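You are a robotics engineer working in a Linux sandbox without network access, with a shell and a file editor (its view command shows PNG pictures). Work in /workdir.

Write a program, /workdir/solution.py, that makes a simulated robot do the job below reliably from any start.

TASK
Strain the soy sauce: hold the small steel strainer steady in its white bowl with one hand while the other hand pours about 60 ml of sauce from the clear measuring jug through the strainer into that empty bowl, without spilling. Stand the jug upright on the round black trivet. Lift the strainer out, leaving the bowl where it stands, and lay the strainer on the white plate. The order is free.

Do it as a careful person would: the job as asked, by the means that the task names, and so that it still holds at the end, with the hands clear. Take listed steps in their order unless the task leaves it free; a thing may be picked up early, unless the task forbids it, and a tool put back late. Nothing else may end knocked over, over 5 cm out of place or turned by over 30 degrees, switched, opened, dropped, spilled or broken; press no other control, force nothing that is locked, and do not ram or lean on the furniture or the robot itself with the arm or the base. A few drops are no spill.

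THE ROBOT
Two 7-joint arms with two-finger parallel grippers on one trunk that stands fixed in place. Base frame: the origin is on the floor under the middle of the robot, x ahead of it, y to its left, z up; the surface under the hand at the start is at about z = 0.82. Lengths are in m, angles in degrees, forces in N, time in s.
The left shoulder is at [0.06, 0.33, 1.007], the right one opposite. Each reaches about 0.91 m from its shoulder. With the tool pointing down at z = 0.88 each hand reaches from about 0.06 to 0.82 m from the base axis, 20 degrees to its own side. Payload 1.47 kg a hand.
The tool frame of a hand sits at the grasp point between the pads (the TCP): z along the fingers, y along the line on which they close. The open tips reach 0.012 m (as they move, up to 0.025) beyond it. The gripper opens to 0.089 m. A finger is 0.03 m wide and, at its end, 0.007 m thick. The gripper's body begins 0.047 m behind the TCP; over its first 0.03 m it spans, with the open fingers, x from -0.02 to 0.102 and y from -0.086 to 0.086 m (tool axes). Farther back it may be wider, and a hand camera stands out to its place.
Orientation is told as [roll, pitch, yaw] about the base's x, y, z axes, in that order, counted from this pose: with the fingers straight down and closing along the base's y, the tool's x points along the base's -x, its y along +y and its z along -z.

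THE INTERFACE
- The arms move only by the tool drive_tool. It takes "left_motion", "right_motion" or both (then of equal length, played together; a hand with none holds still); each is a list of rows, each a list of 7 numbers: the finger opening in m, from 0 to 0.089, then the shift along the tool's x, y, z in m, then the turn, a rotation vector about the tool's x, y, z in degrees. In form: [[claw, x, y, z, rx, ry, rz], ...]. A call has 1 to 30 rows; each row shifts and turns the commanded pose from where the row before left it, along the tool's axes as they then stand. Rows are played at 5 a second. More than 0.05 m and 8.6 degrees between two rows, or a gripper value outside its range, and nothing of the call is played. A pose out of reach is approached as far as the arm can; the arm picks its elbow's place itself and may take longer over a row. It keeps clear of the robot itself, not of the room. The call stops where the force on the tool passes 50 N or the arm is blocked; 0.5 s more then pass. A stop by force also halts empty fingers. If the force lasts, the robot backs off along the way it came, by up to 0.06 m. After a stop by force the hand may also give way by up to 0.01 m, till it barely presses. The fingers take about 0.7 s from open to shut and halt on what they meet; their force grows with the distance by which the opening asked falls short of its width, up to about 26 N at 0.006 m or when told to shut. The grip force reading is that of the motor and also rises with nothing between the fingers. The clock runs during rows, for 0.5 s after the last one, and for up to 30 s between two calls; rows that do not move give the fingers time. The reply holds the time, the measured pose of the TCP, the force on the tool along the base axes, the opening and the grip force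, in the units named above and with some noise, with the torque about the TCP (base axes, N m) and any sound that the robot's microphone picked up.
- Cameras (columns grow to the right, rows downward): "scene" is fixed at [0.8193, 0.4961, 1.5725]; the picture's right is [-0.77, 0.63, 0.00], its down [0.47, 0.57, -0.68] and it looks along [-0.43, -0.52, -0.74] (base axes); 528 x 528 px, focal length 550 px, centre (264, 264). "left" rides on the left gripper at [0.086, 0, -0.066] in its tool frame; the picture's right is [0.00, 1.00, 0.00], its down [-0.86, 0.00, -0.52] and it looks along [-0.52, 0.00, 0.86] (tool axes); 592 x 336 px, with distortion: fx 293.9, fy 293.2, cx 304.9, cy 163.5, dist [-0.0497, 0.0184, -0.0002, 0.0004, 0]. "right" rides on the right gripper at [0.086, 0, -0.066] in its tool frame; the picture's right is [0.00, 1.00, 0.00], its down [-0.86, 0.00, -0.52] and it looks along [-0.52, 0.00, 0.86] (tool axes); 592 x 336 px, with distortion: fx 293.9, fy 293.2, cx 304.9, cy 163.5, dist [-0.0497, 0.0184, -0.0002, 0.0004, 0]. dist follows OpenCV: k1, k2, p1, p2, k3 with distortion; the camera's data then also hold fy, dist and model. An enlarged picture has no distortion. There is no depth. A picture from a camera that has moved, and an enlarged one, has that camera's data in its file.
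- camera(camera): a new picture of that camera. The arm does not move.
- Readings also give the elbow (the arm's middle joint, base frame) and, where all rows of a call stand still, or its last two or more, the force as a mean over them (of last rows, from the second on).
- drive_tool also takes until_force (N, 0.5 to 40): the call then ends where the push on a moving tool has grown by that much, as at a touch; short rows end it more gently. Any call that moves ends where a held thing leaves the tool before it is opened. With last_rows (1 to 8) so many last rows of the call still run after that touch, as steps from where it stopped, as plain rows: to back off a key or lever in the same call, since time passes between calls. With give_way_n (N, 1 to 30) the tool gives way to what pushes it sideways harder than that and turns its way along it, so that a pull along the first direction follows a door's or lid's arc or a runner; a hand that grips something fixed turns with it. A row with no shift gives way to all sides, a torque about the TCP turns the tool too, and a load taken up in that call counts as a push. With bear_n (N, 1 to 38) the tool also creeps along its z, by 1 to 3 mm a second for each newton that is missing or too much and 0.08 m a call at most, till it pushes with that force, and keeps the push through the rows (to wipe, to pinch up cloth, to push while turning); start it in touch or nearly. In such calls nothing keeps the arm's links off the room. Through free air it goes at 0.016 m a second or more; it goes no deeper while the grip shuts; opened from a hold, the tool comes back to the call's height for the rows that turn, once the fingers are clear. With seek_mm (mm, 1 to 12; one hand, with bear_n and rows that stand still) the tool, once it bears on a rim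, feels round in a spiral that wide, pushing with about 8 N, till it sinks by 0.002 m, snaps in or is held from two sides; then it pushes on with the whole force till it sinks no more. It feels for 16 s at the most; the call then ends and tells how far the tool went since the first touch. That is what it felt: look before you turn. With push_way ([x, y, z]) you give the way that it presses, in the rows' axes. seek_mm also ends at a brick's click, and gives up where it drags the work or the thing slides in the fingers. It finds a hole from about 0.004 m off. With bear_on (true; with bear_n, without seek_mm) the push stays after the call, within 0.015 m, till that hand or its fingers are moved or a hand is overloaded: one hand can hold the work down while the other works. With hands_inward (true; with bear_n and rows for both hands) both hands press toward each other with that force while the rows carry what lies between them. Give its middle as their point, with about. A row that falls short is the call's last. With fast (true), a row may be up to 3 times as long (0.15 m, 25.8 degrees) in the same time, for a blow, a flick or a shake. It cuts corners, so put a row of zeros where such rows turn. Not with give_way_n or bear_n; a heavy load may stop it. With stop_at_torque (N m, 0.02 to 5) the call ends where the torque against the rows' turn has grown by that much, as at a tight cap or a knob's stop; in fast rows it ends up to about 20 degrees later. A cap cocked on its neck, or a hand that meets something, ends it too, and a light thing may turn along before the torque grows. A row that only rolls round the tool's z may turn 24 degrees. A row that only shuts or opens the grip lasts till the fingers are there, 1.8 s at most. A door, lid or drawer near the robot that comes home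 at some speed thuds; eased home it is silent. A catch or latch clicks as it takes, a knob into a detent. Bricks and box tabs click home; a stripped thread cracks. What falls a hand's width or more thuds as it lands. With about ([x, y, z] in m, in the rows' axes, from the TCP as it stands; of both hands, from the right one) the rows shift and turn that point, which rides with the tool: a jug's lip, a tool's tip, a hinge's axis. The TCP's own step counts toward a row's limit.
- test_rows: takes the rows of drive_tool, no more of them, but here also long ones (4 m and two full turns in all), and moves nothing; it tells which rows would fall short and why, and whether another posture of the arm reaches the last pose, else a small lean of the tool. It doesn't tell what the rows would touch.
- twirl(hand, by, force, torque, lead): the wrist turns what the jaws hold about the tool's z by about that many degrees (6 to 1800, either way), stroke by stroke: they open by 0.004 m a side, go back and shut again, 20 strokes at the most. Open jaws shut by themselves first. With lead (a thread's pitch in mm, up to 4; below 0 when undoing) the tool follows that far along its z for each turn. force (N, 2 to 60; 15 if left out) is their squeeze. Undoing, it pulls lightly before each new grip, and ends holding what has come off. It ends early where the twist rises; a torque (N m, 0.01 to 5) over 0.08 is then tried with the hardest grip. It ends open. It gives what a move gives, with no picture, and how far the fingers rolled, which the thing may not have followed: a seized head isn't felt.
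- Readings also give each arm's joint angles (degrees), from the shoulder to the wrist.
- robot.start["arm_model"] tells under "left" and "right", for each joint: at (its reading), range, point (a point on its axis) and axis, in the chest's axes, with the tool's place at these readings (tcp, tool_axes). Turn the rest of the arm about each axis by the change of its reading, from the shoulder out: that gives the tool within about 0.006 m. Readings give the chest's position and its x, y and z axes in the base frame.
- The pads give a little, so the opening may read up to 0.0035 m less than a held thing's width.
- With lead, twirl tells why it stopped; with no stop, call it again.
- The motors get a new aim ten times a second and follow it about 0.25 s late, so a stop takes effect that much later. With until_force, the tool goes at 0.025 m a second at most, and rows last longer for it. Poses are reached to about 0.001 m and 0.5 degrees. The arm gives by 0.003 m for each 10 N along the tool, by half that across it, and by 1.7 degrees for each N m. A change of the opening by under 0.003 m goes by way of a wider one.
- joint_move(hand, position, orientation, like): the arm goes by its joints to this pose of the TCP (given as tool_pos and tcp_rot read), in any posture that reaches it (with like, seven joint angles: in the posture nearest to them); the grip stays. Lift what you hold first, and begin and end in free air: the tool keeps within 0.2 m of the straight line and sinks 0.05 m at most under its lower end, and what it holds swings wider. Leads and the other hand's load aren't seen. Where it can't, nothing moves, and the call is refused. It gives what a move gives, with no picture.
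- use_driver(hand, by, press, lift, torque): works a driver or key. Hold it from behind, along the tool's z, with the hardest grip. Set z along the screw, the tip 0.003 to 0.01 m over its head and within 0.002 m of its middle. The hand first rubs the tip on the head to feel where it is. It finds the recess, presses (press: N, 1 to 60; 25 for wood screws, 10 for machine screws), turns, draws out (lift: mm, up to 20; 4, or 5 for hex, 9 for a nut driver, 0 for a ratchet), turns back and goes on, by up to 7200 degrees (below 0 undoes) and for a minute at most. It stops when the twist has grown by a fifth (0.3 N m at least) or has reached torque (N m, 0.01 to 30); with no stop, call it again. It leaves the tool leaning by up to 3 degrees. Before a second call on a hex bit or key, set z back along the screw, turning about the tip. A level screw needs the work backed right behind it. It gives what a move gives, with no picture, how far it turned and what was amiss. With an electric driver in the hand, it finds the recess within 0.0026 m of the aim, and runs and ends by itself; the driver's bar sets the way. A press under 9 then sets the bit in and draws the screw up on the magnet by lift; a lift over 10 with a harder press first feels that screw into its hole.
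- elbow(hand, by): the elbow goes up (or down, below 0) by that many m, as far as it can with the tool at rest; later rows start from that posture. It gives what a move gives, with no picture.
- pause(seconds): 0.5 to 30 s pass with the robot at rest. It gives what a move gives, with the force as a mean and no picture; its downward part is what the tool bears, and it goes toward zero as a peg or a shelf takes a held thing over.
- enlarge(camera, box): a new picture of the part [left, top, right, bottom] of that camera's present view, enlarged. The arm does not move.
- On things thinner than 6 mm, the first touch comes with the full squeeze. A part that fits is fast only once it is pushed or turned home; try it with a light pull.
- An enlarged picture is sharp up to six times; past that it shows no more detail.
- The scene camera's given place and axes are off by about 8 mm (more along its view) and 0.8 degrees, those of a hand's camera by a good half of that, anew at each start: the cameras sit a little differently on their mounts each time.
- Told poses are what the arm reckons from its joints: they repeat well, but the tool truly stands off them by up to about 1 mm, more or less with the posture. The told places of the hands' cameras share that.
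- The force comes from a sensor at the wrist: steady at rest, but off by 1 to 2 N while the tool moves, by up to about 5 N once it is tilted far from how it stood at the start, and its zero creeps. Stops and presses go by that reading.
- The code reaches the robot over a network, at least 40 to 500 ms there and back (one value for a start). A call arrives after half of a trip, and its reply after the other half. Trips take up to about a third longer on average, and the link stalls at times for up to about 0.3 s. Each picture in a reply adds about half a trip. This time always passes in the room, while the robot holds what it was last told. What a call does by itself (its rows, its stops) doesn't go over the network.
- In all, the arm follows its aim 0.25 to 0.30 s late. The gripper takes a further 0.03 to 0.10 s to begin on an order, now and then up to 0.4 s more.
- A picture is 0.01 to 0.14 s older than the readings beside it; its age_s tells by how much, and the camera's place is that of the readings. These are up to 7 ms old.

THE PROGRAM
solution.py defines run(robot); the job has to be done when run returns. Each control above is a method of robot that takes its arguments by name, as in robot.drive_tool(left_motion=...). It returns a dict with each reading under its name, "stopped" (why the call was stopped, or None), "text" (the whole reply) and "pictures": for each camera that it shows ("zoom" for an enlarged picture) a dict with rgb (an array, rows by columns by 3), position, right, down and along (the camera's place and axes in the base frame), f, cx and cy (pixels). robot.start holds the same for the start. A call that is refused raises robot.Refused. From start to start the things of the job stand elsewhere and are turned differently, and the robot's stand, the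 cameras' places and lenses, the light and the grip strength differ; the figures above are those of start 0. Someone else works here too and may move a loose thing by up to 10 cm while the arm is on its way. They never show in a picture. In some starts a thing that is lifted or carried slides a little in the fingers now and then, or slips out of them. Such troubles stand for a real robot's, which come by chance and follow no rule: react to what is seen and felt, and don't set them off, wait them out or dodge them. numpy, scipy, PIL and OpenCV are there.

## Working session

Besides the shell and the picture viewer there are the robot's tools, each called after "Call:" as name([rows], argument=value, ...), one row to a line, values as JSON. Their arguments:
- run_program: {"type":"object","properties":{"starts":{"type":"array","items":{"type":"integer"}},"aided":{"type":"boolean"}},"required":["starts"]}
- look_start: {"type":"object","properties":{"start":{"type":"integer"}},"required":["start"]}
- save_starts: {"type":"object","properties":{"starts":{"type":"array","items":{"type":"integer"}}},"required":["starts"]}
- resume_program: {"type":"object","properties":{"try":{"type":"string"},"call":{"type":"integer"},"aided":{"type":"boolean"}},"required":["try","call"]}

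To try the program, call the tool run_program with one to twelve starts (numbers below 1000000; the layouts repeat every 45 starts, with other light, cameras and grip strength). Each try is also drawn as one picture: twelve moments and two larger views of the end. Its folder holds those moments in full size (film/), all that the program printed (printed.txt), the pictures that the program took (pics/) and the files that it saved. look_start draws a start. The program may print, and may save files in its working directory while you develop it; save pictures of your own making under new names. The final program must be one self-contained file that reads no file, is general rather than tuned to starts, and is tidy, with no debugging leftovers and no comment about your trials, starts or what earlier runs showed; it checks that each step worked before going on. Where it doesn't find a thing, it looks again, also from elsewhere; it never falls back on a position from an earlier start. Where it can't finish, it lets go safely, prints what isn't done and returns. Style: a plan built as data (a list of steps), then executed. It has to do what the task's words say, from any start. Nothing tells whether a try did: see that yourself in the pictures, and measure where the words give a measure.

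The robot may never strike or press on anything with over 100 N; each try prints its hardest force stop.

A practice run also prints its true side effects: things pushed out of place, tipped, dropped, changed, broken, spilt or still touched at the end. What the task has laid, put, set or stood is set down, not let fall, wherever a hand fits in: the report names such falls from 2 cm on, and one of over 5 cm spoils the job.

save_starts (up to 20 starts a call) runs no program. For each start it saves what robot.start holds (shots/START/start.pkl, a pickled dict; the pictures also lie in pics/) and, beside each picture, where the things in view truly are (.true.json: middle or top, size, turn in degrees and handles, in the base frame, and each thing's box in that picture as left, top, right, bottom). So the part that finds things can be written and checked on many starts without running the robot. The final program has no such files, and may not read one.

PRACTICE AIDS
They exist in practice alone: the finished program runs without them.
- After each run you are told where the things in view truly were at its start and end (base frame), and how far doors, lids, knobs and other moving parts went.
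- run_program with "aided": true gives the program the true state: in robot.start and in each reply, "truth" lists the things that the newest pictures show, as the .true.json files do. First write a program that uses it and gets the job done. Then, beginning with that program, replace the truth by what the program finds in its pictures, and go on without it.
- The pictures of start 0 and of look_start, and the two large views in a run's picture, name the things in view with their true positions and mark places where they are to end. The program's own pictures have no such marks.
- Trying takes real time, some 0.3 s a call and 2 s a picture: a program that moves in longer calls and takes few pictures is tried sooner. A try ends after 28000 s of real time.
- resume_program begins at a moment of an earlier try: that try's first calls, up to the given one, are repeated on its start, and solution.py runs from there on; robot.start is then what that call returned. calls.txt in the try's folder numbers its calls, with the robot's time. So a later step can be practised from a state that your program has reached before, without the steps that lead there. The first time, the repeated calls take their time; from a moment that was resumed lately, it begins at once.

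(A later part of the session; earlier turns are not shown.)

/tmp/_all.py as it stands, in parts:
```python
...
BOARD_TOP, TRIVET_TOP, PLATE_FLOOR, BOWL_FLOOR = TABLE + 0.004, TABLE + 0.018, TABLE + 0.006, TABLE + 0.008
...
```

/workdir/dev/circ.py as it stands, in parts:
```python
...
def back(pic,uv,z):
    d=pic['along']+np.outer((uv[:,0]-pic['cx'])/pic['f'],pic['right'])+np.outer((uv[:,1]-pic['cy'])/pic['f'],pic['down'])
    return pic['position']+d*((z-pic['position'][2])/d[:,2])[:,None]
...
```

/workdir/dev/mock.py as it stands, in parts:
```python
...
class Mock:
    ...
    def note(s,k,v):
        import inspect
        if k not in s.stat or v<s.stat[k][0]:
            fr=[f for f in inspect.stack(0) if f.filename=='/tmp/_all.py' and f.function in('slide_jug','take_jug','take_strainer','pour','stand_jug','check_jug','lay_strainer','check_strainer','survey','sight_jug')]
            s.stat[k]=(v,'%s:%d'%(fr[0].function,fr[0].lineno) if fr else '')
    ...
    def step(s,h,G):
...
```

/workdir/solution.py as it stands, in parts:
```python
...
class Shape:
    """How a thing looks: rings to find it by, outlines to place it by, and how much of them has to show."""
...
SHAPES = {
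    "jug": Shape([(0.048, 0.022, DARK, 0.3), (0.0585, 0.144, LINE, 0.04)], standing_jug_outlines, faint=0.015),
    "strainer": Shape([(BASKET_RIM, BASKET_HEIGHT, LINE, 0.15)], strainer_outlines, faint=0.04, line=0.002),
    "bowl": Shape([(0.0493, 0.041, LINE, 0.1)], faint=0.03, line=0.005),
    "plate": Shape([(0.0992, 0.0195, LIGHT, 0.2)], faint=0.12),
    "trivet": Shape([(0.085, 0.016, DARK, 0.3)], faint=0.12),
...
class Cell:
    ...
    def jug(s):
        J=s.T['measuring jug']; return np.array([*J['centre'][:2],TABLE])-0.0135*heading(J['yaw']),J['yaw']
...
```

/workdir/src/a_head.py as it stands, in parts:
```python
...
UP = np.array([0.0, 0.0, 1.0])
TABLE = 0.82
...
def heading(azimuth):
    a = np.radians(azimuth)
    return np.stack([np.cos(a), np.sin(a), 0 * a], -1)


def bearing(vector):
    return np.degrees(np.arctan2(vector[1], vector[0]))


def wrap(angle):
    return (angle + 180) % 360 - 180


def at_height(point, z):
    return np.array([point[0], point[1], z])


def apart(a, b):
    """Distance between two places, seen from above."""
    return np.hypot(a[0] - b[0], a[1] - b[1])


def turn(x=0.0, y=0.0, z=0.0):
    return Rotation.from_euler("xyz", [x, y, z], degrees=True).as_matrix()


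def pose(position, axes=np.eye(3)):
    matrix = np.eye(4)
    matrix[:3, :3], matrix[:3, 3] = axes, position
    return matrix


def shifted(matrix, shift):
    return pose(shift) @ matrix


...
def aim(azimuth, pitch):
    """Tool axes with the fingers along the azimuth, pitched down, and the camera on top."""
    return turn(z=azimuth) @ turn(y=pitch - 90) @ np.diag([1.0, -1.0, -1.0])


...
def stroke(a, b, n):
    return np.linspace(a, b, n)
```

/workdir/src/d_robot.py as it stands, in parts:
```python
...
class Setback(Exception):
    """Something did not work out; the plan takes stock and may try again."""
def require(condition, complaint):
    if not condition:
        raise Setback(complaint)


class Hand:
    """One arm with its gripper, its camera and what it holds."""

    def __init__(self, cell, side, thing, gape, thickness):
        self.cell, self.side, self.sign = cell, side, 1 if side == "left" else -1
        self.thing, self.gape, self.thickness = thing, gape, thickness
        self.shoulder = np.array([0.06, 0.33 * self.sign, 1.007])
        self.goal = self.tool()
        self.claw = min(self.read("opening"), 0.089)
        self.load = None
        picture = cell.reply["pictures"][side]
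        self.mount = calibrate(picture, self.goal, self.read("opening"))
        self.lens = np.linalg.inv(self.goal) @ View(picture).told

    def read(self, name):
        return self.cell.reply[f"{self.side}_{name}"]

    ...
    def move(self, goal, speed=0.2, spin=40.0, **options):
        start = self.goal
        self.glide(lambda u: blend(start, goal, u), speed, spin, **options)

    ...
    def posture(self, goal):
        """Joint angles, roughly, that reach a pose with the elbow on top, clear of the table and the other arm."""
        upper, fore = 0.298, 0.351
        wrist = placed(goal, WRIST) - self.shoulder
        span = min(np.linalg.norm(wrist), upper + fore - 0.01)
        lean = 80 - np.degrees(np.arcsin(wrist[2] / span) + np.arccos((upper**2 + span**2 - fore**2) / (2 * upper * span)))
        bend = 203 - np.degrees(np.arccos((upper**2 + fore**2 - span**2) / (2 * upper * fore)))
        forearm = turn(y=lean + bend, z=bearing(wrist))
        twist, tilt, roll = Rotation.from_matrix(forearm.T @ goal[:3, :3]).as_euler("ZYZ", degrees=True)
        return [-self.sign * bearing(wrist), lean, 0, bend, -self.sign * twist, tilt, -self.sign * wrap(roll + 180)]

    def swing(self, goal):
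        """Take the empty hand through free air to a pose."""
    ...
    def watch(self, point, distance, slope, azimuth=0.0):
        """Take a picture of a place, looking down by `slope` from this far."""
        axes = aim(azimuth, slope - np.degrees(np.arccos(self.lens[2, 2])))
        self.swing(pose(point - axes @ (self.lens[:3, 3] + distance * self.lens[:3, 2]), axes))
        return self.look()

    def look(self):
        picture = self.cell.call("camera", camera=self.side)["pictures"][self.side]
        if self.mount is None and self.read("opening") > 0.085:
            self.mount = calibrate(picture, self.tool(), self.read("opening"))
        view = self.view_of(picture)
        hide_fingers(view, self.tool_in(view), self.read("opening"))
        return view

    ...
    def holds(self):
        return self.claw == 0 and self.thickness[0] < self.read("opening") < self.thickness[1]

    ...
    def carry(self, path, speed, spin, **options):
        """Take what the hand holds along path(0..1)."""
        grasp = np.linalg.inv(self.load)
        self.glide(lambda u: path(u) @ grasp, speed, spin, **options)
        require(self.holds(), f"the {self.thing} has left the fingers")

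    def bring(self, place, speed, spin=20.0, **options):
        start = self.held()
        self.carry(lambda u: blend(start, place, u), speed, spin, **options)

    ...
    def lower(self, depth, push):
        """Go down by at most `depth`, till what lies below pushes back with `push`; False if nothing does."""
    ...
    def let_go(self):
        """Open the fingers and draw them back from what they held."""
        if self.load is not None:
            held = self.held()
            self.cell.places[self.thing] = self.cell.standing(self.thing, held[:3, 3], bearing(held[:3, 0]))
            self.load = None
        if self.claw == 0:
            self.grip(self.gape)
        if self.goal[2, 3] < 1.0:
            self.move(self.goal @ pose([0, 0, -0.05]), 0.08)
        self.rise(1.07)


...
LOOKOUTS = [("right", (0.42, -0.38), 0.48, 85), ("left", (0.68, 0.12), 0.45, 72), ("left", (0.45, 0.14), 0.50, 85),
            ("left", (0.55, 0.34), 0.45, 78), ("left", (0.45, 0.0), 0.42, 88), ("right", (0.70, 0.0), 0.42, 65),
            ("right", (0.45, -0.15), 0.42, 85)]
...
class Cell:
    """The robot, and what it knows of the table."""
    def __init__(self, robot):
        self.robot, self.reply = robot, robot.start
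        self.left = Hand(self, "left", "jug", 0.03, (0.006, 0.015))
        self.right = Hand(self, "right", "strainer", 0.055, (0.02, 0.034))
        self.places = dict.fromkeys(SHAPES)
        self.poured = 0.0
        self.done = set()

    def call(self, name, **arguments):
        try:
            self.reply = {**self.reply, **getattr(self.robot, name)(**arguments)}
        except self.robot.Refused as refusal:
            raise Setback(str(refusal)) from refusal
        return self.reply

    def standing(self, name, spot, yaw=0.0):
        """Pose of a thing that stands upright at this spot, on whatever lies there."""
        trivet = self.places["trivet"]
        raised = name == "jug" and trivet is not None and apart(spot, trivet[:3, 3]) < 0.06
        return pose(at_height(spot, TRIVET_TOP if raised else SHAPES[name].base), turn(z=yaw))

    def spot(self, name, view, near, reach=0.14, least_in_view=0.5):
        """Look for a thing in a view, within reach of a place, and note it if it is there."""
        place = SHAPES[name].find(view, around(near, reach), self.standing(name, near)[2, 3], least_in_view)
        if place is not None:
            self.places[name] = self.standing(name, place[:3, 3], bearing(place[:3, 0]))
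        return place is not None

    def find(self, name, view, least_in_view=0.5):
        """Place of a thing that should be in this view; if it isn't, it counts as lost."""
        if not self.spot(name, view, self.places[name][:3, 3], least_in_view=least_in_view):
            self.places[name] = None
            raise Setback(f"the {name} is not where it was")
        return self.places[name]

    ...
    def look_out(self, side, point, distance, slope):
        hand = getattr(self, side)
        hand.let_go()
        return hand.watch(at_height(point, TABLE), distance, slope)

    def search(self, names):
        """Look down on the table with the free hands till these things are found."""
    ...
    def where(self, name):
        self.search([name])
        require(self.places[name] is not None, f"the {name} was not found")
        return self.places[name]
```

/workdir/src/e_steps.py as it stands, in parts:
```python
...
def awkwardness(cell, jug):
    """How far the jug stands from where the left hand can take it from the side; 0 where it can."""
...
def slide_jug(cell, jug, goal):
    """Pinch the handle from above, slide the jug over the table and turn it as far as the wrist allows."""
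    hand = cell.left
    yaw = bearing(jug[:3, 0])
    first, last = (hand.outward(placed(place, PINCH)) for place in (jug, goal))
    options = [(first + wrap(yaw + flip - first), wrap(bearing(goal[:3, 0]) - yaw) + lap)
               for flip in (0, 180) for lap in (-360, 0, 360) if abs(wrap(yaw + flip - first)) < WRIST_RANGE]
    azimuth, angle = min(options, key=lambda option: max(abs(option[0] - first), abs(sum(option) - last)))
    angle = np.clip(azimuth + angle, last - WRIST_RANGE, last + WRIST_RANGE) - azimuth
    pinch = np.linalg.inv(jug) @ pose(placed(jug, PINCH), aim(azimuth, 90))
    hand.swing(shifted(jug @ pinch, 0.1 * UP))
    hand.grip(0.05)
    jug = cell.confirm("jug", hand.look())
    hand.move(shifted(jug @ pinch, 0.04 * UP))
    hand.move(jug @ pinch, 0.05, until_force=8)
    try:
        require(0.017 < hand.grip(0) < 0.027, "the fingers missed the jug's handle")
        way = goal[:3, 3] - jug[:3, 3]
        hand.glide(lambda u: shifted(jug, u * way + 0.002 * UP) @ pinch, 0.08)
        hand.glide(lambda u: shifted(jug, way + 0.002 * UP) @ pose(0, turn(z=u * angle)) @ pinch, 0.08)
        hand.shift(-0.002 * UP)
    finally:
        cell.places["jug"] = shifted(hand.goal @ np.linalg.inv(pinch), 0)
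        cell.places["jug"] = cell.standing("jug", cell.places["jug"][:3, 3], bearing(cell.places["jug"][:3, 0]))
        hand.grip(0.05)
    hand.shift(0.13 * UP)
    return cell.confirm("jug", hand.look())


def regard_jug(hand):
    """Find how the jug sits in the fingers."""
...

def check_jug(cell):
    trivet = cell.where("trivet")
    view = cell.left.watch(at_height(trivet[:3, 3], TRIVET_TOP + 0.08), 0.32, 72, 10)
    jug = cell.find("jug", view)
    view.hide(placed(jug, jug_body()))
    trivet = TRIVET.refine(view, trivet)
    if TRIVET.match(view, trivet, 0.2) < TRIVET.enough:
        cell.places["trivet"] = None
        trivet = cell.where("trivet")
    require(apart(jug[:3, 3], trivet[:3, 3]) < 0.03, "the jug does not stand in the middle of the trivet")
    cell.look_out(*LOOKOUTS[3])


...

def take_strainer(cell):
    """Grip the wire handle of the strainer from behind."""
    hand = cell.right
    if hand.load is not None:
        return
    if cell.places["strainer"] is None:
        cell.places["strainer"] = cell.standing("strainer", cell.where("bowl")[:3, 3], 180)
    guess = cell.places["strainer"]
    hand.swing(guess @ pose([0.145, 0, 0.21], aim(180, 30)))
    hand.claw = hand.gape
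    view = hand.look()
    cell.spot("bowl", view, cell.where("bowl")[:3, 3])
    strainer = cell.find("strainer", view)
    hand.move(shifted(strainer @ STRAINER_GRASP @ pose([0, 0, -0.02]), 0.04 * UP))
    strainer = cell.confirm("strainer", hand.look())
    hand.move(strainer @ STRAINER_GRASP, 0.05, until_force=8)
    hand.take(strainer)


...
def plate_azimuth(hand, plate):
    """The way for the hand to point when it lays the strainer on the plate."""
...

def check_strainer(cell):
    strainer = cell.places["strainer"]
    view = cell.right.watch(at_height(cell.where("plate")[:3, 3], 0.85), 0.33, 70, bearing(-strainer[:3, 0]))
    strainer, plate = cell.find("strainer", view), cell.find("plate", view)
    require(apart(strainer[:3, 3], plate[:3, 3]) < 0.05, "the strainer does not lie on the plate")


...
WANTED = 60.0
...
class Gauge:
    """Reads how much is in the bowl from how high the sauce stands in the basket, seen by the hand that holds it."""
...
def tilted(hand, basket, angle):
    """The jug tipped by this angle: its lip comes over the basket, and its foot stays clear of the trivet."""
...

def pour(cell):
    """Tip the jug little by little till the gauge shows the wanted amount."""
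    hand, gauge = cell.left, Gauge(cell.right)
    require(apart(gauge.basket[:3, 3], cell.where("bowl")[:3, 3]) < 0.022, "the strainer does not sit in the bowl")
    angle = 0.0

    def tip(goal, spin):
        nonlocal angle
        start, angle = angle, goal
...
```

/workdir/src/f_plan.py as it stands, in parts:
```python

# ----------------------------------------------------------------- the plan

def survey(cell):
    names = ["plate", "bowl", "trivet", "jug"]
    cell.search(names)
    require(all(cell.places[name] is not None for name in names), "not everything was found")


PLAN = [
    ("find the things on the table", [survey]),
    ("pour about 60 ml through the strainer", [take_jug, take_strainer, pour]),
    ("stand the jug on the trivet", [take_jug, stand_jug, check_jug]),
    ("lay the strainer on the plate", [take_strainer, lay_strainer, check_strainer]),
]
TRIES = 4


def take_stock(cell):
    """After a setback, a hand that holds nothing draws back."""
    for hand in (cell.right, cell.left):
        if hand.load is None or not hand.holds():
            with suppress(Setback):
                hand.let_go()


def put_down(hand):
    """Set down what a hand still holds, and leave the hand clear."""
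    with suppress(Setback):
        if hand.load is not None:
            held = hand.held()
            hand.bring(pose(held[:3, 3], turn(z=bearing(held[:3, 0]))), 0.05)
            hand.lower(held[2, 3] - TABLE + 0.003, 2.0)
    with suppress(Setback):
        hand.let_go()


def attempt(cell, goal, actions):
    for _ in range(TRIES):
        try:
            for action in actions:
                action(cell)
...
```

```bash
cd /workdir/dev; cat mock.py; cat V.py; cat lv.py; cat mont.py; sed -n 1,60p c1.py; ls ../runs; ls ../runs/011_start36 | head -30
```

```text
import V
from V import *
from kin import Arm
NS=V.__dict__
def segdist(a,b,c,d):
    P=np.linspace(a,b,8); Q=np.linspace(c,d,8); return np.linalg.norm(P[:,None]-Q[None],axis=2).min()
class Refused(Exception): pass
class Mock:
    Refused=Refused
    def __init__(s,n,verbose=False):
        s.S=start(n); s.T=truth(n); s.W=true_places(s.T); s.A={h:Arm(s.S,h) for h in('left','right')}; s.q={h:np.radians(s.S[h+'_joint angles']) for h in s.A}
        s.cmd={h:s.fk(h) for h in s.A}; s.open={h:0.089 for h in s.A}; s.att={h:None for h in s.A}; s.t=0; s.v=verbose; s.stat={}; s.ml=0; s.start={**s.S,**s.state()}
        for h in s.A: s.start[h+'_tool_pos']=s.S[h+'_tool_pos']
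    def fk(s,h): return pose(*s.A[h].fk(s.q[h])[:2])
    def note(s,k,v):
        import inspect
        if k not in s.stat or v<s.stat[k][0]:
            fr=[f for f in inspect.stack(0) if f.filename=='/tmp/_all.py' and f.function in('slide_jug','take_jug','take_strainer','pour','stand_jug','check_jug','lay_strainer','check_strainer','survey','sight_jug')]
            s.stat[k]=(v,'%s:%d'%(fr[0].function,fr[0].lineno) if fr else '')
    def state(s):
        r=dict(stopped=None,t=s.t)
        for h in s.A:
            M=s.fk(h); r[h+'_tool_pos']=M[:3,3]; r[h+'_tcp_rot']=Rotation.from_matrix(M[:3,:3]@TOOL_DOWN.T).as_euler('xyz',degrees=True); r[h+'_opening']=s.open[h]; r[h+'_joint angles']=np.degrees(s.q[h])
            f=0
            if s.att[h] and s.att[h][0]=='jug': f=max(0,(0.838-s.W['jug'][2,3]))*1500
            r[h+'_ft_force']=[0,0,f]
        return r
    def step(s,h,G):
        A=s.A[h]; q=s.q[h]
        for it in range(4):
            tp,tR,Pp,Ax=A.fk(q); e=np.r_[G[:3,3]-tp,0.3*Rotation.from_matrix(G[:3,:3]@tR.T).as_rotvec()]
            if np.linalg.norm(e)<1e-4: break
            J=np.r_[np.cross(Ax,tp-Pp).T,0.3*Ax.T]; free=np.ones(7)
            for _ in range(2):
                Jw=J*free; dq=Jw.T@np.linalg.solve(Jw@Jw.T+1e-5*np.eye(6),e); bad=(q+dq<A.lim[:,0])|(q+dq>A.lim[:,1])
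                if not bad.any(): break
                free[bad]=0
            q=np.clip(q+dq*min(1,0.3/np.abs(dq).max()),A.lim[:,0],A.lim[:,1])
        s.note(h[0]+'speed',-np.degrees(np.abs(q-s.q[h]).max())); s.q[h]=q
    def links(s,h):
        tp,tR,P,_=s.A[h].fk(s.q[h]); return [(P[0],P[2]),(P[3],P[4]),(P[4],P[6]),(P[6],tp-0.06*tR[:,2])],P
    def check(s,h):
        A=s.A[h]; q=s.q[h]; m=np.degrees(np.minimum(q-A.lim[:,0],A.lim[:,1]-q)); s.note(h[0]+'lim',m.min()+0.01*m.argmin()-m.min()%0.1+0.01)
        L,PL=s.links('left'); R,PR=s.links('right'); s.note('arms',min(segdist(*a,*b) for a in L for b in R))
        own,P=(L,PL) if h=='left' else (R,PR)
        s.note(h[0]+'wristz',P[4][2]); s.note(h[0]+'elbz',P[3][2])
        s.note(h[0]+'pole',min(segdist(*a,np.array([0,0,0.8]),np.array([0,0,1.6])) for a in own[1:]))
        s.note(h[0]+'base',min(segdist(*a,np.array([0.06,y,0.8]),np.array([0.06,y,1.03])) for a in own[2:] for y in(-.33,.33)))
    def drive_tool(s,left_motion=None,right_motion=None,until_force=None):
        h='left' if left_motion else 'right'; stop=None
        for r in left_motion or right_motion:
            assert np.linalg.norm(r[1:4])<=0.05 and np.linalg.norm(r[4:])<=8.6,r
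            s.cmd[h]=s.cmd[h]@pose(r[1:4],Rotation.from_rotvec(r[4:],degrees=True).as_matrix()); s.step(h,s.cmd[h]); s.t+=0.2; s.check(h); M=s.fk(h)
            if r[0]==0 and s.att[h] is None:
                n='jug' if h=='left' else 'strainer'; s.att[h]=(n,np.linalg.inv(M)@s.W[n]); s.open[h]=0.029 if h=='right' else 0.022 if M[2,2]<-0.9 else 0.01
            if r[0]>0: s.att[h]=None; s.open[h]=r[0]
            if s.att[h]: s.W[s.att[h][0]]=M@s.att[h][1]
            s.ml=max(s.ml,14*(np.degrees(np.arccos(min(1,s.W['jug'][2,2])))-68))
            if until_force and s.state()[h+'_ft_force'][2]>until_force: stop='touch'; break
        s.t+=1
        if gap(s.cmd[h],s.fk(h))[0]>0.003: s.cmd[h]=s.fk(h)
        if s.v: print(h[0],round(s.t),s.fk(h)[:3,3].round(3),np.degrees(s.q[h]).round(),s.links(h)[1][3].round(2))
        return {**s.state(),'stopped':stop}
    def elbow(s,hand,by):
        A=s.A[hand]; G=s.fk(hand); z0=s.links(hand)[1][3][2]
        for k in range(100):
            q=s.q[hand].copy(); tp,tR,P,Ax=A.fk(q); J=np.r_[np.cross(Ax,tp-P).T,Ax.T]; n=np.linalg.svd(J)[2][-1]
            dz=(np.cross(Ax[:3],P[3]-P[:3])[:,2]*n[:3]).sum(); q2=q+0.04*n*np.sign(dz)
            if ((q2<A.lim[:,0]+0.05)|(q2>A.lim[:,1]-0.05)).any(): break
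            s.q[hand]=q2; s.step(hand,G)
            if s.links(hand)[1][3][2]<=P[3][2]+2e-4: s.q[hand]=q; break
            s.check(hand)
        s.t+=2
        if s.v: print('  elbow',hand[0],np.degrees(s.q[hand]).round(),s.links(hand)[1][3].round(2))
        return s.state()
    def joint_move(s,hand,position,orientation,like):
        A=s.A[hand]; R=turn(*orientation)@TOOL_DOWN; like=np.radians(like); q=like.copy()
        for k in range(12):
            q,e=A.ik(np.array(position),R,q); tp,tR,P,Ax=A.fk(q); J=np.r_[np.cross(Ax,tp-P).T,Ax.T]; n=np.linalg.svd(J)[2][-1]; q=q+0.7*n*(n@(like-q))
        q,e=A.ik(np.array(position),R,q)
        if e>0.003: raise Refused('joint_move out of reach %s'%np.degrees(q).round())
        q0=s.q[hand].copy(); z=min(s.fk(hand)[2,3],position[2])
        for u in np.linspace(0,1,15): s.q[hand]=q0+u*(q-q0); s.check(hand); s.note(hand[0]+'sink',s.fk(hand)[2,3]-z)
        s.cmd[hand]=s.fk(hand); s.t+=4
        if s.v: print('J',hand[0],round(s.t),s.fk(hand)[:3,3].round(3),np.degrees(q).round(),s.links(hand)[1][3].round(2),'like',np.degrees(like).round())
        return s.state()
    def pause(s,seconds): s.t+=seconds; return s.state()
class FV:
    def __init__(s,h): s.hidden=np.zeros(1); s.h=h
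    def hide(s,p): pass
def install(M):
    nm=lambda sh:'jug' if sh.rings is JUG.rings else [k for k,v in SHAPES.items() if v.rings is sh.rings][0]
    NS['calibrate']=lambda *a:np.eye(4)
    Hand.look=lambda h:FV(h); Hand.tool_in=lambda h,v:h.tool()
    def find(sh,view,area,base,least):
        p=M.W[nm(sh)]; return p.copy() if area[0][0]<p[0,3]<area[0][1] and area[1][0]<p[1,3]<area[1][1] else None
    Shape.find=find; Shape.match=lambda *a:1.0; Shape.adjust=lambda sh,*a,**k:M.W[nm(sh)].copy()
    def clearances(view,jug):
        B=M.W['bowl'][:3,3]; discs=[(M.W['plate'][:3,3],0.1),(M.W['trivet'][:3,3],0.09),(B+[-0.296,0.545,0],0.09)]+[(B+[-x,-0.12*x+0.006,0],0.015) for x in(0.15,0.1)]+[(B+[-0.1,y,0],0) for y in(0.085,0,-0.1)]+[(B+[x,0.34,0],0.01) for x in(-0.17,-0.1,0)]
        return lambda P:np.minimum(np.min([np.hypot(*(P-c)[...,:2].T)-r for c,r in discs],0),P[...,0]-(B[0]-0.47))
    NS['clearances']=clearances
    class G:
        def __init__(s,h): s.basket=M.W['strainer'].copy()
        def read(s): return M.ml if M.ml>15 else 0
    NS['Gauge']=G
if __name__=='__main__':
    a=[int(x) for x in sys.argv[1].split(',')]; a=range(a[0],a[1]) if len(a)==2 else a
    for n in a:
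        M=Mock(n,len(sys.argv)>2); install(M); NS['print']=lambda *x:None if 'About' in x[0] else print('   !!',*x); run(M)
        lim=dict(lsink=-0.02,rsink=-0.02,llim=6,rlim=6,arms=0.17,lspeed=-22,rspeed=-22,lwristz=0.95,rwristz=0.92,lelbz=1.15,relbz=1.15,lpole=0.13,rpole=0.13,lbase=0.17,rbase=0.17)
        print(n,'t',round(M.t),' '.join('%s=%.2f@%s'%(k,*M.stat[k]) for k in lim if M.stat[k][0]<lim[k]),flush=True)
import sys,glob,pickle,json,time
src=''.join(open(f).read() for f in sorted(glob.glob('/workdir/src/[a-y]_*.py')))
open('/tmp/_all.py','w').write(src)
exec(compile(src,'/tmp/_all.py','exec'))
from common import truth,start
from mont import mont
np.set_printoptions(precision=4,suppress=True,linewidth=170)
def tool_of(s,h): return pose(s[h+'_tool_pos'],turn(*s[h+'_tcp_rot'])@TOOL_DOWN)
def draw(view,outl,k=2,gamma=0.75,crop=False,im=None,col=(0,255,0)):
    if im is None:
        im=(255*(view.rgb[:,:,::-1]/255)**gamma).astype(np.uint8); im=cv2.resize(im,None,fx=k,fy=k,interpolation=cv2.INTER_CUBIC)
    if outl:
        px=trace(view,outl)[0]
        for u,s in zip(px,view.sees(px)): cv2.circle(im,(int(u[0]*k),int(u[1]*k)),1,col if s else (0,0,255),-1)
        if crop:
            c=(px.min(0)+px.max(0))/2*k; r=(px.max(0)-px.min(0)).max()*k*0.6; im=cv2.getRectSubPix(im,(int(2*r),int(2*r)),(float(c[0]),float(c[1])))
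    return im
def cal(S,h): return calibrate(S['pictures'][h],tool_of(S,h),S[h+'_opening'])
def jug_truth(T):
    J=T['measuring jug']; return np.array([*J['centre'][:2],J['foot_top_z'][0]])-0.0135*heading(J['yaw']),J['yaw']
def LL(f): return pickle.load(open('/workdir/runs/'+f+'.pkl','rb'))
def rectify(v,M,ur,vr,res=0.00025,grid=0.01,ax=(0,1)):
    us=np.arange(ur[0],ur[1],res); vs=np.arange(vr[1],vr[0],-res); U,W=np.meshgrid(us,vs); P=np.zeros(U.shape+(3,)); P[...,ax[0]]=U; P[...,ax[1]]=W
    m=(v.project(placed(M,P))-0.5).astype(np.float32); im=cv2.remap(np.ascontiguousarray(v.rgb[:,:,::-1]),m[...,0],m[...,1],cv2.INTER_CUBIC)
    lo,hi=np.percentile(im[im>45],[3,99]); im=np.clip((im-lo)*255/(hi-lo),0,255).astype(np.uint8); ov=im.copy()
    for a in np.arange(np.ceil(ur[0]/grid),ur[1]/grid):
        x=int(round((a*grid-ur[0])/res)); cv2.line(ov,(x,0),(x,im.shape[0]),(0,255,255),1); cv2.putText(im,'%d'%round(a*grid*1000),(x+2,10),0,0.35,(0,0,255))
    for a in np.arange(np.ceil(vr[0]/grid),vr[1]/grid):
        y=int(round((vr[1]-a*grid)/res)); cv2.line(ov,(0,y),(im.shape[1],y),(0,255,255),1); cv2.putText(im,'%d'%round(a*grid*1000),(2,y-2),0,0.35,(0,0,255))
    return cv2.addWeighted(im,0.8,ov,0.2,0)
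def true_places(T):
    o={}
    if 'measuring jug' in T: a,y=jug_truth(T); o['jug']=pose(a,turn(z=y))
    if 'steel strainer' in T: S=T['steel strainer']; o['strainer']=pose(at_height(S['centre'],S['foot_top_z'][0])-0.0452*heading(S['yaw']),turn(z=S['yaw']))
    if 'small bowl' in T: o['bowl']=pose(at_height(T['small bowl']['centre'],BOARD_TOP))
    if 'side plate' in T: o['plate']=pose(at_height(T['side plate']['centre'],TABLE))
    if 'trivet' in T: o['trivet']=pose(at_height(T['trivet'].get('top',T['trivet'].get('centre')),TABLE))
    return o
def sview(S,h):
    v=View(S['pictures'][h],cal(S,h)); hide_fingers(v,tool_of(S,h),S[h+'_opening']); return v
from V import *
from scipy.optimize import least_squares
def vw(f):
    d=LL(f); h=d['cam']; v=View(d['pic'],d['mount'] if d['mount'] is not None else np.eye(4)); return d,v
def backproj(v,px,z):
    ray=np.c_[(px-v.centre)/v.focal,np.ones(len(px))]@v.camera[:3,:3].T
    return v.camera[:3,3]+ray*((z-v.camera[2,3])/ray[:,2])[:,None]
if __name__=='__main__':
  d,v=vw('011_start36/empty'); P=true_places(d['T']); print(P['strainer'][:3,3],P['bowl'][:3,3], v.size, v.focal, v.camera[:3,3], d['T']['small bowl'])
  # ring
  x,s=fit(v,lambda x:[(arc(x[3],x[2],30,330)@turn(z=-173).T+[x[0],x[1],0],LINE)],[*P['strainer'][:2,3],0.8725,0.0377],[0.004,0.004,1e-5,0.002],width=10); print('ring',x,s); K=np.array([x[0],x[1],0])
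  ims=[draw(v,[(arc(x[3],x[2],30,330)@turn(z=-173).T+K,LINE)],k=1)]
  xb,s=fit(v,lambda x:[(arc(x[3],x[2],-140,-20)+[x[0],x[1],0],LIGHT),(arc(x[3],x[2],50,110)+[x[0],x[1],0],LIGHT)],[*P['bowl'][:2,3],0.8655,0.051],[0.004,0.004,1e-5,0.002],width=10); print('bowl',xb,s); B=np.array([xb[0],xb[1],0])
  ims.append(draw(v,[(arc(xb[3],xb[2])+B,LINE)],k=1))
  for n in ['p69','p70','p71','p72','pend']:
    d,v=vw('011_start36/'+n)
    m=lambda x:[(arc(x[0],x[1],-55,65)+K,DARK)]
    best=max((fit(v,m,[0.028,z],[0.004,0.002],faint=0.3) for z in np.arange(0.832,0.85,0.002)),key=lambda r:evidence(v,*trace(v,m(r[0])),np.array([0.]),3).sum())
    x=best[0]; im=draw(v,m(x),k=1)
    m2=lambda r:[(arc(r[0],x[1],-80,-55)+B,DARK)]
    r,s=fit(v,m2,[0.036],[0.008],faint=0.3); print(n,x,best[1],'bowl r',r,s)
    ims.append(draw(v,m2(r),k=1,im=im))
  d,v=vw('011_start36/bowlend')
  xb,s=fit(v,lambda x:[(arc(x[3],x[2])+[x[0],x[1],0],LIGHT)],[*P['bowl'][:2,3],0.8655,0.051],[0.004,0.004,1e-5,0.002],width=10); print('bowl',xb,s); B=np.array([xb[0],xb[1],0])
  m=lambda x:[(arc(x[0],x[1])+B,DARK)]
  x,s=fit(v,m,[0.04,0.845],[0.004,0.01],faint=0.3); print(x,s); ims.append(draw(v,m(x)+[(arc(xb[3],xb[2])+B,LINE)],k=1))
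  mont(ims,3)
import sys,cv2,numpy as np
def mont(files,cols,out='/workdir/dev/v.png',w=None,labels=None):
    ims=[cv2.imread(f) if isinstance(f,str) else f for f in files]
    w=w or 592
    ims=[cv2.resize(i,(w,int(i.shape[0]*w/i.shape[1])),interpolation=cv2.INTER_AREA) if i.shape[1]!=w else i.copy() for i in ims]
    for k,(i,f) in enumerate(zip(ims,files)):
        t=labels[k] if labels else (f.split('/')[-1][:-4] if isinstance(f,str) else '')
        cv2.putText(i,t,(3,14),0,0.5,(0,255,255),1)
    rows=[]
    for r in range(0,len(ims),cols):
        h=max(i.shape[0] for i in ims[r:r+cols]); row=np.zeros((h,w*cols,3),np.uint8)
        for c,i in enumerate(ims[r:r+cols]): row[:i.shape[0],c*w:(c+1)*w]=i
        rows.append(row)
    cv2.imwrite(out,np.vstack(rows))
if __name__=='__main__':
    d=sys.argv[1]; mont([f'/workdir/runs/{d}/{n}.png' for n in sys.argv[4:]],int(sys.argv[2]),w=int(sys.argv[3]))

import pickle
class Cell:
    def __init__(s,robot):
        s.robot,s.reply=robot,robot.start; s.left,s.right=Hand(s,'left'),Hand(s,'right'); s.n=0; s.T={}; s.note(robot.start)
    def note(s,r):
        t=r.get('truth') or []
        if isinstance(t,dict): t=t.get('things',t)
        for x in t: s.T[x['name']]=x
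    def call(s,name,**kw):
        s.reply=r=getattr(s.robot,name)(**kw)
        for h in('left','right'):
            if h+'_motion' in kw: print('   ',h[0],'t',r['t'],len(kw[h+'_motion']),r[h+'_tool_pos'],r[h+'_joint angles'],r[h+'_elbow'],r[h+'_ft_force'],r[h+'_moment'],r[h+'_opening'],r['stopped'] or '')
    def shot(s,cam,tag,box=None):
        r=s.robot.camera(camera=cam) if box is None else s.robot.enlarge(camera=cam,box=box)
        s.note(r); pic=r['pictures'][cam if box is None else 'zoom']; h=getattr(s,cam,None)
        pickle.dump(dict(pic=pic,cam=cam,state={k:v for k,v in r.items() if k!='pictures'},last={k:v for k,v in s.reply.items() if k!='pictures'},T=dict(s.T),mount=h and h.mount,load=h and h.load),open(tag+'.pkl','wb'))
        cv2.imwrite(tag+'.png',np.ascontiguousarray(pic['rgb'][:,:,::-1])); print(tag)
        return h and h.view_of(pic)
    def jug(s):
        J=s.T['measuring jug']; return np.array([*J['centre'][:2],TABLE])-0.0135*heading(J['yaw']),J['yaw']
    def strainer(s):
        S=s.T['steel strainer']; return at_height(S['centre'],BOWL_FLOOR)-0.0487*heading(S['yaw']),S['yaw']
    def show(s,n): print('      truth',s.T[n])
def run(robot):
    c=Cell(robot); L,R=c.left,c.right
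    R.watch(np.array([0.42,-0.38,TABLE]),0.48,85); c.shot('right','r0')
    L.watch(np.array([0.45,0.14,TABLE]),0.5,85); c.shot('left','l1')
    L.watch(np.array([0.68,0.12,TABLE]),0.45,72); c.shot('left','l2')
    ax,yaw=c.jug(); L.watch(ax+0.145*UP-[0.015,0,0],0.22,88); c.shot('left','top')
    ax,yaw=c.jug(); bw=np.array(c.T['small bowl']['centre'])
    spot=np.array([bw[0]-0.28,max(0.16,bw[1]+0.11),TABLE]); d=wrap(150-yaw)
    a0=min([yaw+180*k for k in range(-3,3)],key=lambda a:max(abs(a-L.outward(ax+0.087*heading(yaw))),abs(a+d-L.outward(spot+0.087*heading(150)))))
    G=lambda ax,yaw:ax+0.087*heading(yaw)+0.122*UP
    L.claw=0.05; L.swing(G(ax,yaw)+0.1*UP,a0,90); c.shot('left','prepinch'); c.show('measuring jug')
    ax2,yaw2=c.jug()
    if apart(ax,ax2)>0.005: print('MOVED'); return
    L.shift(-0.1*UP,0.08); c.shot('left','pinch'); print(L.grip(0))
    L.glide(lambda u:pose(G(ax+(spot-ax)*u,yaw)+0.002*UP,aim(a0,90)),0.08)
    L.glide(lambda u:pose(G(spot,yaw+d*u)+0.002*UP,aim(a0+d*u,90)),0.08,40)
    L.shift(-0.002*UP); L.grip(0.05); L.shift(0.13*UP); c.shot('left','postpinch')
    ax,yaw=c.jug(); J=pose(ax,turn(z=yaw)); A=aim(-90,12); grasp=pose(np.array([JUG_BAR,0,0.101])-0.012*A[:,2],A)
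    pre=J@grasp@pose([0,0,-0.06]); L.claw=0.03
    L.swing(pre[:3,3]+0.14*UP,yaw-90,12); c.shot('left','highside'); L.move(pre); c.shot('left','preside'); c.show('measuring jug')
    L.move(J@grasp,0.05); c.shot('left','side'); L.grip(0); c.shot('left','gripped'); c.show('measuring jug')
    L.load=np.linalg.inv(grasp)
    L.bring(shifted(J,0.04*UP),0.05); c.shot('left','lifted'); c.show('measuring jug')
    tv=at_height(c.T['trivet'].get('top',c.T['trivet'].get('centre')),TRIVET); yt=max(100,122+L.outward(tv))
    L.bring(pose(tv+0.022*UP,turn(z=yt)),0.12); c.shot('left','hover'); c.show('measuring jug')
    K,sy=c.strainer(); A=aim(180,22); sg=pose(np.array([0.118,0,BASKET_HEIGHT])-0.01*A[:,2],A); S=pose(K,turn(z=sy))
    R.claw=0.055; P=S@sg
    R.swing(P[:3,3]+0.16*UP-0.02*heading(sy+180),wrap(sy+180),30); c.shot('right','shigh')
    K,sy=c.strainer(); S=pose(K,turn(z=sy)); P=S@sg
    R.move(shifted(P@pose([0,0,-0.02]),0.04*UP)); c.shot('right','spre'); R.move(P,0.05); R.grip(0); R.load=np.linalg.inv(sg)
    v=c.shot('right','sgrip'); ring=K+BASKET_HEIGHT*UP; u=v.project(ring); box=[int(u[0]-100),max(0,int(u[1]-60)),int(u[0]+100),max(0,int(u[1]-60))+113]
    c.shot('right','empty',box); c.show('steel strainer')
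    yh=max(100,122+L.outward(K+[0,0.15,0]))
    def tilted(th):
        u=min(1,th/55); y=yh+(90-yh)*u; t=np.radians(th)
        z=max(ring[2]+0.02,0.858+0.145*np.cos(t)-0.022*np.sin(t))
004_start0
005_start24
005_start7
006_start0
006_start5
007_start0
008_start0
009_start0
010_start35
010_start36
011_start35
011_start36
back.pkl
back.png
backr.pkl
backr.png
backs.pkl
backs.png
bowlend.pkl
bowlend.png
calls.txt
down.pkl
down.png
empty.pkl
empty.png
film
film.png
gripped.pkl
gripped.png
highside.pkl
highside.png
hover.pkl
hover.png
hover2.pkl
hover2.png
hover2r.pkl
hover2r.png
jugend.pkl
jugend.png
l1.pkl
l1.png
l2.pkl
```

```bash
cd /workdir; python - <<'EOF'
import re
p='src/d_robot.py'; s=open(p).read()
s=s.replace('''    def __init__(self, cell, side, thing, gape, thickness):''','''    def __init__(self, cell, side, thing, gape, thickness, retreat):''')
s=s.replace('''self.thing, self.gape, self.thickness = thing, gape, thickness
''','''self.thing, self.gape, self.thickness, self.retreat = thing, gape, thickness, retreat
''')
s=s.replace('''            held = self.held()
            self.cell.places[self.thing] = self.cell.standing(self.thing, held[:3, 3], bearing(held[:3, 0]))
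''','''            self.cell.note(self.thing, self.held())
''')
s=s.replace('''        if self.goal[2, 3] < 1.0:
            self.move(self.goal @ pose([0, 0, -0.05]), 0.08)
''','''        if self.goal[2, 3] < 1.0 and self.retreat:
            self.move(self.goal @ pose([0, 0, -self.retreat]), 0.08)
''')
s=s.replace('''Hand(self, "left", "jug", 0.03, (0.006, 0.015))''','''Hand(self, "left", "jug", gape=0.03, thickness=(0.006, 0.015), retreat=0.05)''')
s=s.replace('''Hand(self, "right", "strainer", 0.055, (0.02, 0.034))''','''Hand(self, "right", "strainer", gape=0.055, thickness=(0.02, 0.034), retreat=0.0)''')
s=s.replace('''        self.done = set()
''','')
s=s.replace('''    def spot(self, name, view''','''    def note(self, name, place):
        self.places[name] = self.standing(name, place[:3, 3], bearing(place[:3, 0]))

    def spot(self, name, view''')
s=s.replace('''            self.places[name] = self.standing(name, place[:3, 3], bearing(place[:3, 0]))
        return place is not None''','''            self.note(name, place)
        return place is not None''')
s=s.replace('''        lean = 80 - np.degrees(np.arcsin(wrist[2] / span) + np.arccos((upper**2 + span**2 - fore**2) / (2 * upper * span)))
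        bend = 203 - np.degrees(np.arccos((upper**2 + fore**2 - span**2) / (2 * upper * fore)))
''','''        lean = 80 - np.degrees(np.arcsin(wrist[2] / span)) - corner(upper, span, fore)
        bend = 203 - corner(upper, fore, span)
''')
open(p,'w').write(s)
p='src/a_head.py'; s=open(p).read()
s=s.replace('''def turn(x=0.0''','''def corner(a, b, opposite):
    """Angle between two sides of a triangle."""
    return np.degrees(np.arccos((a * a + b * b - opposite * opposite) / (2 * a * b)))


def turn(x=0.0''')
open(p,'w').write(s)

p='src/e_steps.py'; s=open(p).read()
s=s.replace('''        cell.places["jug"] = shifted(hand.goal @ np.linalg.inv(pinch), 0)
        cell.places["jug"] = cell.standing("jug", cell.places["jug"][:3, 3], bearing(cell.places["jug"][:3, 0]))
''','''        cell.note("jug", hand.goal @ np.linalg.inv(pinch))
''')
s=s.replace('''def check_jug(cell):
    trivet = cell.where("trivet")
    view = cell.left.watch(at_height(trivet[:3, 3], TRIVET_TOP + 0.08), 0.32, 72, 10)
''','''def jug_stands(cell):
    """Whether the jug is seen standing in the middle of the trivet."""
    if cell.left.load is not None:
        return False
    trivet = cell.where("trivet")
    view = cell.left.watch(cell.where("jug")[:3, 3] + 0.08 * UP, 0.32, 72, 10)
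''')
s=s.replace('''    require(apart(jug[:3, 3], trivet[:3, 3]) < 0.03, "the jug does not stand in the middle of the trivet")
    cell.look_out(*LOOKOUTS[3])
''','''    return apart(jug[:3, 3], trivet[:3, 3]) < 0.03
''')
s=s.replace('''def check_strainer(cell):
    strainer = cell.places["strainer"]
    view = cell.right.watch(at_height(cell.where("plate")[:3, 3], 0.85), 0.33, 70, bearing(-strainer[:3, 0]))
    strainer, plate = cell.find("strainer", view), cell.find("plate", view)
    require(apart(strainer[:3, 3], plate[:3, 3]) < 0.05, "the strainer does not lie on the plate")
''','''def strainer_lies(cell):
    """Whether the strainer is seen lying on the plate."""
    if cell.right.load is not None:
        return False
    strainer = sight_strainer(cell)
    return apart(strainer[:3, 3], cell.where("plate")[:3, 3]) < 0.05
''')
s=s.replace('''def take_strainer(cell):
    """Grip the wire handle of the strainer from behind."""
    hand = cell.right
    if hand.load is not None:
        return
    if cell.places["strainer"] is None:
        cell.places["strainer"] = cell.standing("strainer", cell.where("bowl")[:3, 3], 180)
    guess = cell.places["strainer"]
    hand.swing(guess @ pose([0.145, 0, 0.21], aim(180, 30)))
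    hand.claw = hand.gape
    view = hand.look()
    cell.spot("bowl", view, cell.where("bowl")[:3, 3])
    strainer = cell.find("strainer", view)
    hand.move(''','''def sight_strainer(cell):
    """Place of the strainer, seen from over its handle: where it was left, in the bowl, or on its way to the plate."""
    def guesses():
        if cell.places["strainer"] is not None:
            yield cell.places["strainer"]
        bowl, plate = (cell.where(name)[:3, 3] for name in ("bowl", "plate"))
        for share in (0, 1, 0.6, 0.3):
            facing = 180 + share * plate_azimuth(cell.right, plate)
            yield cell.standing("strainer", bowl + share * (plate - bowl), facing)

    for guess in guesses():
        cell.right.swing(guess @ pose([0.145, 0, 0.21], aim(180, 30)))
        view = cell.right.look()
        if cell.spot("strainer", view, guess[:3, 3]):
            for name in ("bowl", "plate"):
                cell.spot(name, view, cell.places["strainer"][:3, 3], 0.06)
            return cell.places["strainer"]
    raise Setback("the strainer was not found")


def take_strainer(cell):
    """Grip the wire handle of the strainer from behind."""
    hand = cell.right
    if hand.load is not None:
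        return
    strainer = sight_strainer(cell)
    hand.claw = hand.gape
    hand.move(''')
i=s.index('def pour(cell):')
s=s[:i]+'''def lean(place):
    return np.degrees(np.arccos(min(1, place[2, 2])))


def pour(cell):
    """Tip the jug little by little till the gauge shows the wanted amount."""
    hand, gauge = cell.left, Gauge(cell.right)
    require(apart(gauge.basket[:3, 3], cell.where("bowl")[:3, 3]) < 0.022, "the strainer does not sit in the bowl")

    def tip(goal, spin):
        start = lean(hand.held())
        hand.carry(lambda u: tilted(hand, gauge.basket, start + u * (goal - start)), 0.15, spin)

    regard_jug(hand)
    hand.bring(tilted(hand, gauge.basket, 0), 0.08)
    try:
        tip(52, 20)
        regard_jug(hand)
        tip(56, 8)
        cell.poured = before = gauge.read()
        while cell.poured + 0.5 * (cell.poured - before) < WANTED - 1:
            require(lean(hand.held()) < 76, "no more sauce comes")
            require(cell.right.holds(), "the strainer has left the fingers")
            tip(lean(hand.held()) + (np.clip((WANTED - 6 - cell.poured) / 40, 0.15, 0.8) if cell.poured else 1.3), 5)
            cell.poured, before = gauge.read(), cell.poured
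    finally:
        if hand.holds():
            tip(max(0, lean(hand.held()) - 12), 20)
            cell.call("pause", seconds=1)
            tip(0, 20)
        cell.poured = gauge.read()
'''
open(p,'w').write(s)

open('src/f_plan.py','w').write('''

# ----------------------------------------------------------------- the plan

@dataclass
class Step:
    """A goal, the actions that lead to it, and the test of whether it has been reached."""

    goal: str
    actions: list
    reached: Callable


LANDMARKS = ["plate", "bowl", "trivet", "jug"]
PLAN = [
    Step("find the things on the table", [lambda cell: cell.search(LANDMARKS)],
         lambda cell: all(cell.places[name] is not None for name in LANDMARKS)),
    Step("pour about 60 ml through the strainer", [take_jug, take_strainer, pour],
         lambda cell: cell.poured > WANTED - 8),
    Step("stand the jug on the trivet", [take_jug, stand_jug], jug_stands),
    Step("lay the strainer on the plate", [take_strainer, lay_strainer], strainer_lies),
]
TRIES = 4


def take_stock(cell):
    """After a setback, a hand that holds nothing draws back."""
    for hand in (cell.right, cell.left):
        if hand.load is None or not hand.holds():
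            with suppress(Setback):
                hand.let_go()


def put_down(hand):
    """Set down what a hand still holds, and leave the hand clear."""
    with suppress(Setback):
        if hand.load is not None:
            held = hand.held()
            hand.bring(pose(held[:3, 3], turn(z=bearing(held[:3, 0]))), 0.05)
            hand.lower(held[2, 3] - TABLE + 0.003, 2.0)
    with suppress(Setback):
        hand.let_go()


def attempt(cell, step):
    for tries in range(TRIES + 1):
        try:
            if step.reached(cell):
                return True
            if tries < TRIES:
                for action in step.actions:
                    action(cell)
        except Setback as setback:
            print(f"{step.goal}: {setback}")
            take_stock(cell)
    return False


def run(robot):
    cell = Cell(robot)
    undone = [step.goal for step in PLAN if not attempt(cell, step)]
    for hand in (cell.left, cell.right):
        put_down(hand)
    print(f"About {cell.poured:.0f} ml are in the bowl.")
    for goal in undone:
        print(f"Not done: {goal}.")
''')
EOF
cat > dev/log.py <<'EOF'


# ---- dev logging
import pickle, inspect, time as _time
np.set_printoptions(precision=4, suppress=True, linewidth=200)
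_T = {}; _N = [0, 0]; _C = [None]
def _note(r):
    t = r.get('truth') or []
    if isinstance(t, dict): t = t.get('things', t)
    for x in t: _T[x['name']] = x
def _places():
    o = {}; T = _T
    if 'measuring jug' in T: J = T['measuring jug']; o['jug'] = (np.array([*J['centre'][:2], J['foot_top_z'][0]]) - 0.0135 * heading(J['yaw']), J['yaw'])
    if 'steel strainer' in T: S = T['steel strainer']; o['strainer'] = (at_height(S['centre'], S['foot_top_z'][0]) - 0.0452 * heading(S['yaw']), S['yaw'])
    if 'small bowl' in T: o['bowl'] = (at_height(T['small bowl']['centre'], BOARD_TOP), 0)
    if 'side plate' in T: o['plate'] = (at_height(T['side plate']['centre'], TABLE), 0)
    if 'trivet' in T: o['trivet'] = (at_height(T['trivet'].get('top', T['trivet'].get('centre')), TABLE), 0)
    return o
def _who():
    fr = []; f = inspect.currentframe()
    while f:
        if f.f_globals is globals() and not f.f_code.co_name.startswith(('_', '<')): fr.append(f.f_code.co_name)
        f = f.f_back
    skip = ('call', 'follow', 'glide', 'move', 'look', 'attempt', 'run', 'carry', 'watch')
    return '.'.join([n for n in fr[::-1] if n not in skip])
_call = Cell.call
def _logged(self, name, **kw):
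    _C[0] = self
    if not _N[0]: _note(self.robot.start)
    _N[0] += 1
    try: r = _call(self, name, **kw)
    except Setback as e:
        print(_N[0], name, 'REFUSED', e, kw if name == 'joint_move' else ''); raise
    if name in ('camera', 'enlarge'):
        _note(r); cam = kw['camera']; pic = r['pictures'][cam if name == 'camera' else 'zoom']; h = getattr(self, cam, None)
        tag = '%03d_%s_%s' % (_N[0], cam[0], _who())
        pickle.dump(dict(pic=pic, cam=cam, state={k: v for k, v in r.items() if k != 'pictures'}, T=dict(_T), mount=h and h.mount, load=h and h.load, lens=h and h.lens, places=dict(self.places)), open(tag + '.pkl', 'wb'))
        cv2.imwrite(tag + '.png', np.ascontiguousarray(pic['rgb'][:, :, ::-1])); print(tag)
    else:
        h = kw.get('hand') or ('right' if 'right_motion' in kw else 'left')
        print('%3d   %s t=%.1f %s[%s] %s' % (_N[0], h[0], r['t'], name[:5], len(kw.get(h + '_motion', [])), _who()), np.array(r[h + '_tool_pos']), np.round(r[h + '_joint angles']).astype(int), 'elb %.2f' % r[h + '_elbow'][2], 'F', r[h + '_ft_force'], 'M', r[h + '_moment'], r[h + '_opening'], r['stopped'] or '', '' if 'sound' not in r['text'].lower() and 'hear' not in r['text'].lower() else r['text'][-200:])
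    return r
Cell.call = _logged
def _name(sh): return [k for k, v in SHAPES.items() if v.rings is sh.rings][0]
def _err(sh, p):
    t = _places().get(_name(sh))
    return '%s yaw %.1f lean %.1f' % (p[:3, 3], bearing(p[:3, 0]), lean(p)) + ('' if t is None else ' err mm %s yaw %.1f' % (((p[:3, 3] - t[0]) * 1000).round(1), wrap(bearing(p[:3, 0]) - t[1]) * sh.turns))
_match = Shape.match
def _m(self, view, place, *a):
    m = _match(self, view, place, *a)
    if inspect.currentframe().f_back.f_code.co_name != '<lambda>': print('        match', _name(self), '%.2f' % m, _err(self, place))
    return m
Shape.match = _m
_read = Gauge.read
def _r(self):
    v = _read(self); print('        GAUGE', v, 'lean %.2f' % (lean(_C[0].left.held()) if _C[0].left.load is not None else -1)); return v
Gauge.read = _r
_best = best_stand
def best_stand(cell, jug, clearance):
    g = _best(cell, jug, clearance); print('        best stand', g[:3, 3], bearing(g[:3, 0]), 'awk', awkwardness(cell, jug), awkwardness(cell, g), 'clear', clearance(stroke(jug[:3, 3], g[:3, 3], 12))); return g
EOF
cat > build.sh <<'EOF'
#!/bin/bash
cd /workdir
if [ "$1" = dev ]; then cat src/[a-f]_*.py dev/log.py > solution.py; else cat src/[a-f]_*.py > solution.py; fi
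python -c "import ast;ast.parse(open('solution.py').read())" && wc -l solution.py
EOF
chmod +x build.sh; ./build.sh dev
cd dev; sed -i "s/'check_jug'/'jug_stands'/; s/'check_strainer'/'strainer_lies'/" mock.py; time python mock.py 0,45
```

```text
1095 solution.py
0 t 170 lsink=-0.03@take_jug:744 lpole=0.11@take_jug:746 rpole=0.13@
1 t 168 lsink=-0.04@take_jug:744 lpole=0.12@take_jug:744
2 t 192 lsink=-0.03@take_jug:744 lpole=0.09@take_jug:744
3 t 167 lsink=-0.04@take_jug:744
4 t 167 lsink=-0.04@take_jug:744 lelbz=1.14@sight_jug:675 rpole=0.12@
5 t 195 lsink=-0.03@take_jug:744 lpole=0.12@take_jug:746
6 t 165 lsink=-0.04@take_jug:744
7 t 168 lsink=-0.04@take_jug:744 arms=0.11@ lelbz=1.14@sight_jug:675 rpole=0.11@ rbase=0.13@lay_strainer:884
8 t 171 lsink=-0.03@take_jug:744 lpole=0.09@take_jug:744
9 t 169 lsink=-0.02@take_jug:744 lpole=0.09@take_jug:746
10 t 173 lsink=-0.04@take_jug:744 lpole=0.12@take_jug:746 rpole=0.12@
11 t 171 lsink=-0.02@take_jug:744 lpole=0.09@take_jug:744
12 t 169 lsink=-0.03@take_jug:744 lpole=0.12@take_jug:744
13 t 173 lpole=0.09@take_jug:744
14 t 169 lsink=-0.03@take_jug:744 lpole=0.11@take_jug:746
15 t 171 lsink=-0.03@take_jug:744 lpole=0.09@take_jug:746
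16 t 165 lsink=-0.04@take_jug:744
17 t 174 lsink=-0.05@take_jug:744
18 t 168 lsink=-0.04@take_jug:744
19 t 170 lsink=-0.03@take_jug:744 lpole=0.09@take_jug:744
20 t 167 lsink=-0.04@take_jug:744 lpole=0.13@take_jug:746
21 t 169 lsink=-0.05@take_jug:744
22 t 169 lsink=-0.04@take_jug:744
23 t 191 lsink=-0.04@take_jug:744
24 t 166 lsink=-0.04@take_jug:744
25 t 167 lsink=-0.03@take_jug:744 lpole=0.09@take_jug:746
26 t 173 lsink=-0.02@take_jug:744 arms=0.16@take_jug:746 lpole=0.12@take_jug:744 lbase=0.15@take_jug:746
27 t 170 lsink=-0.04@take_jug:744
28 t 178 lpole=0.11@take_jug:744
29 t 171 lsink=-0.05@take_jug:744
30 t 171 lsink=-0.03@take_jug:744 arms=0.16@ lpole=0.10@take_jug:746
31 t 189 lsink=-0.04@take_jug:744
32 t 170 lsink=-0.03@take_jug:744 lelbz=1.12@sight_jug:675 lpole=0.12@take_jug:746 rpole=0.12@
33 t 172 lsink=-0.03@take_jug:744 lpole=0.09@take_jug:744
34 t 169 lsink=-0.03@take_jug:744 lpole=0.10@take_jug:746
35 t 171 lsink=-0.05@take_jug:744
36 t 164 lsink=-0.04@take_jug:744 lpole=0.11@take_jug:746
37 t 169 lsink=-0.04@take_jug:744 lelbz=1.14@sight_jug:675 rpole=0.12@
38 t 173 lsink=-0.05@take_jug:744
39 t 172 lsink=-0.05@take_jug:744
40 t 143 lsink=-0.05@take_jug:744 rpole=0.12@
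41 t 168 lsink=-0.04@take_jug:744
42 t 168 lsink=-0.04@take_jug:744
43 t 172 lsink=-0.03@take_jug:744 arms=0.13@ rpole=0.12@ rbase=0.16@lay_strainer:884
44 t 167 lsink=-0.04@take_jug:744
real	0m57.532s
user	0m57.270s
sys	0m0.283s
```

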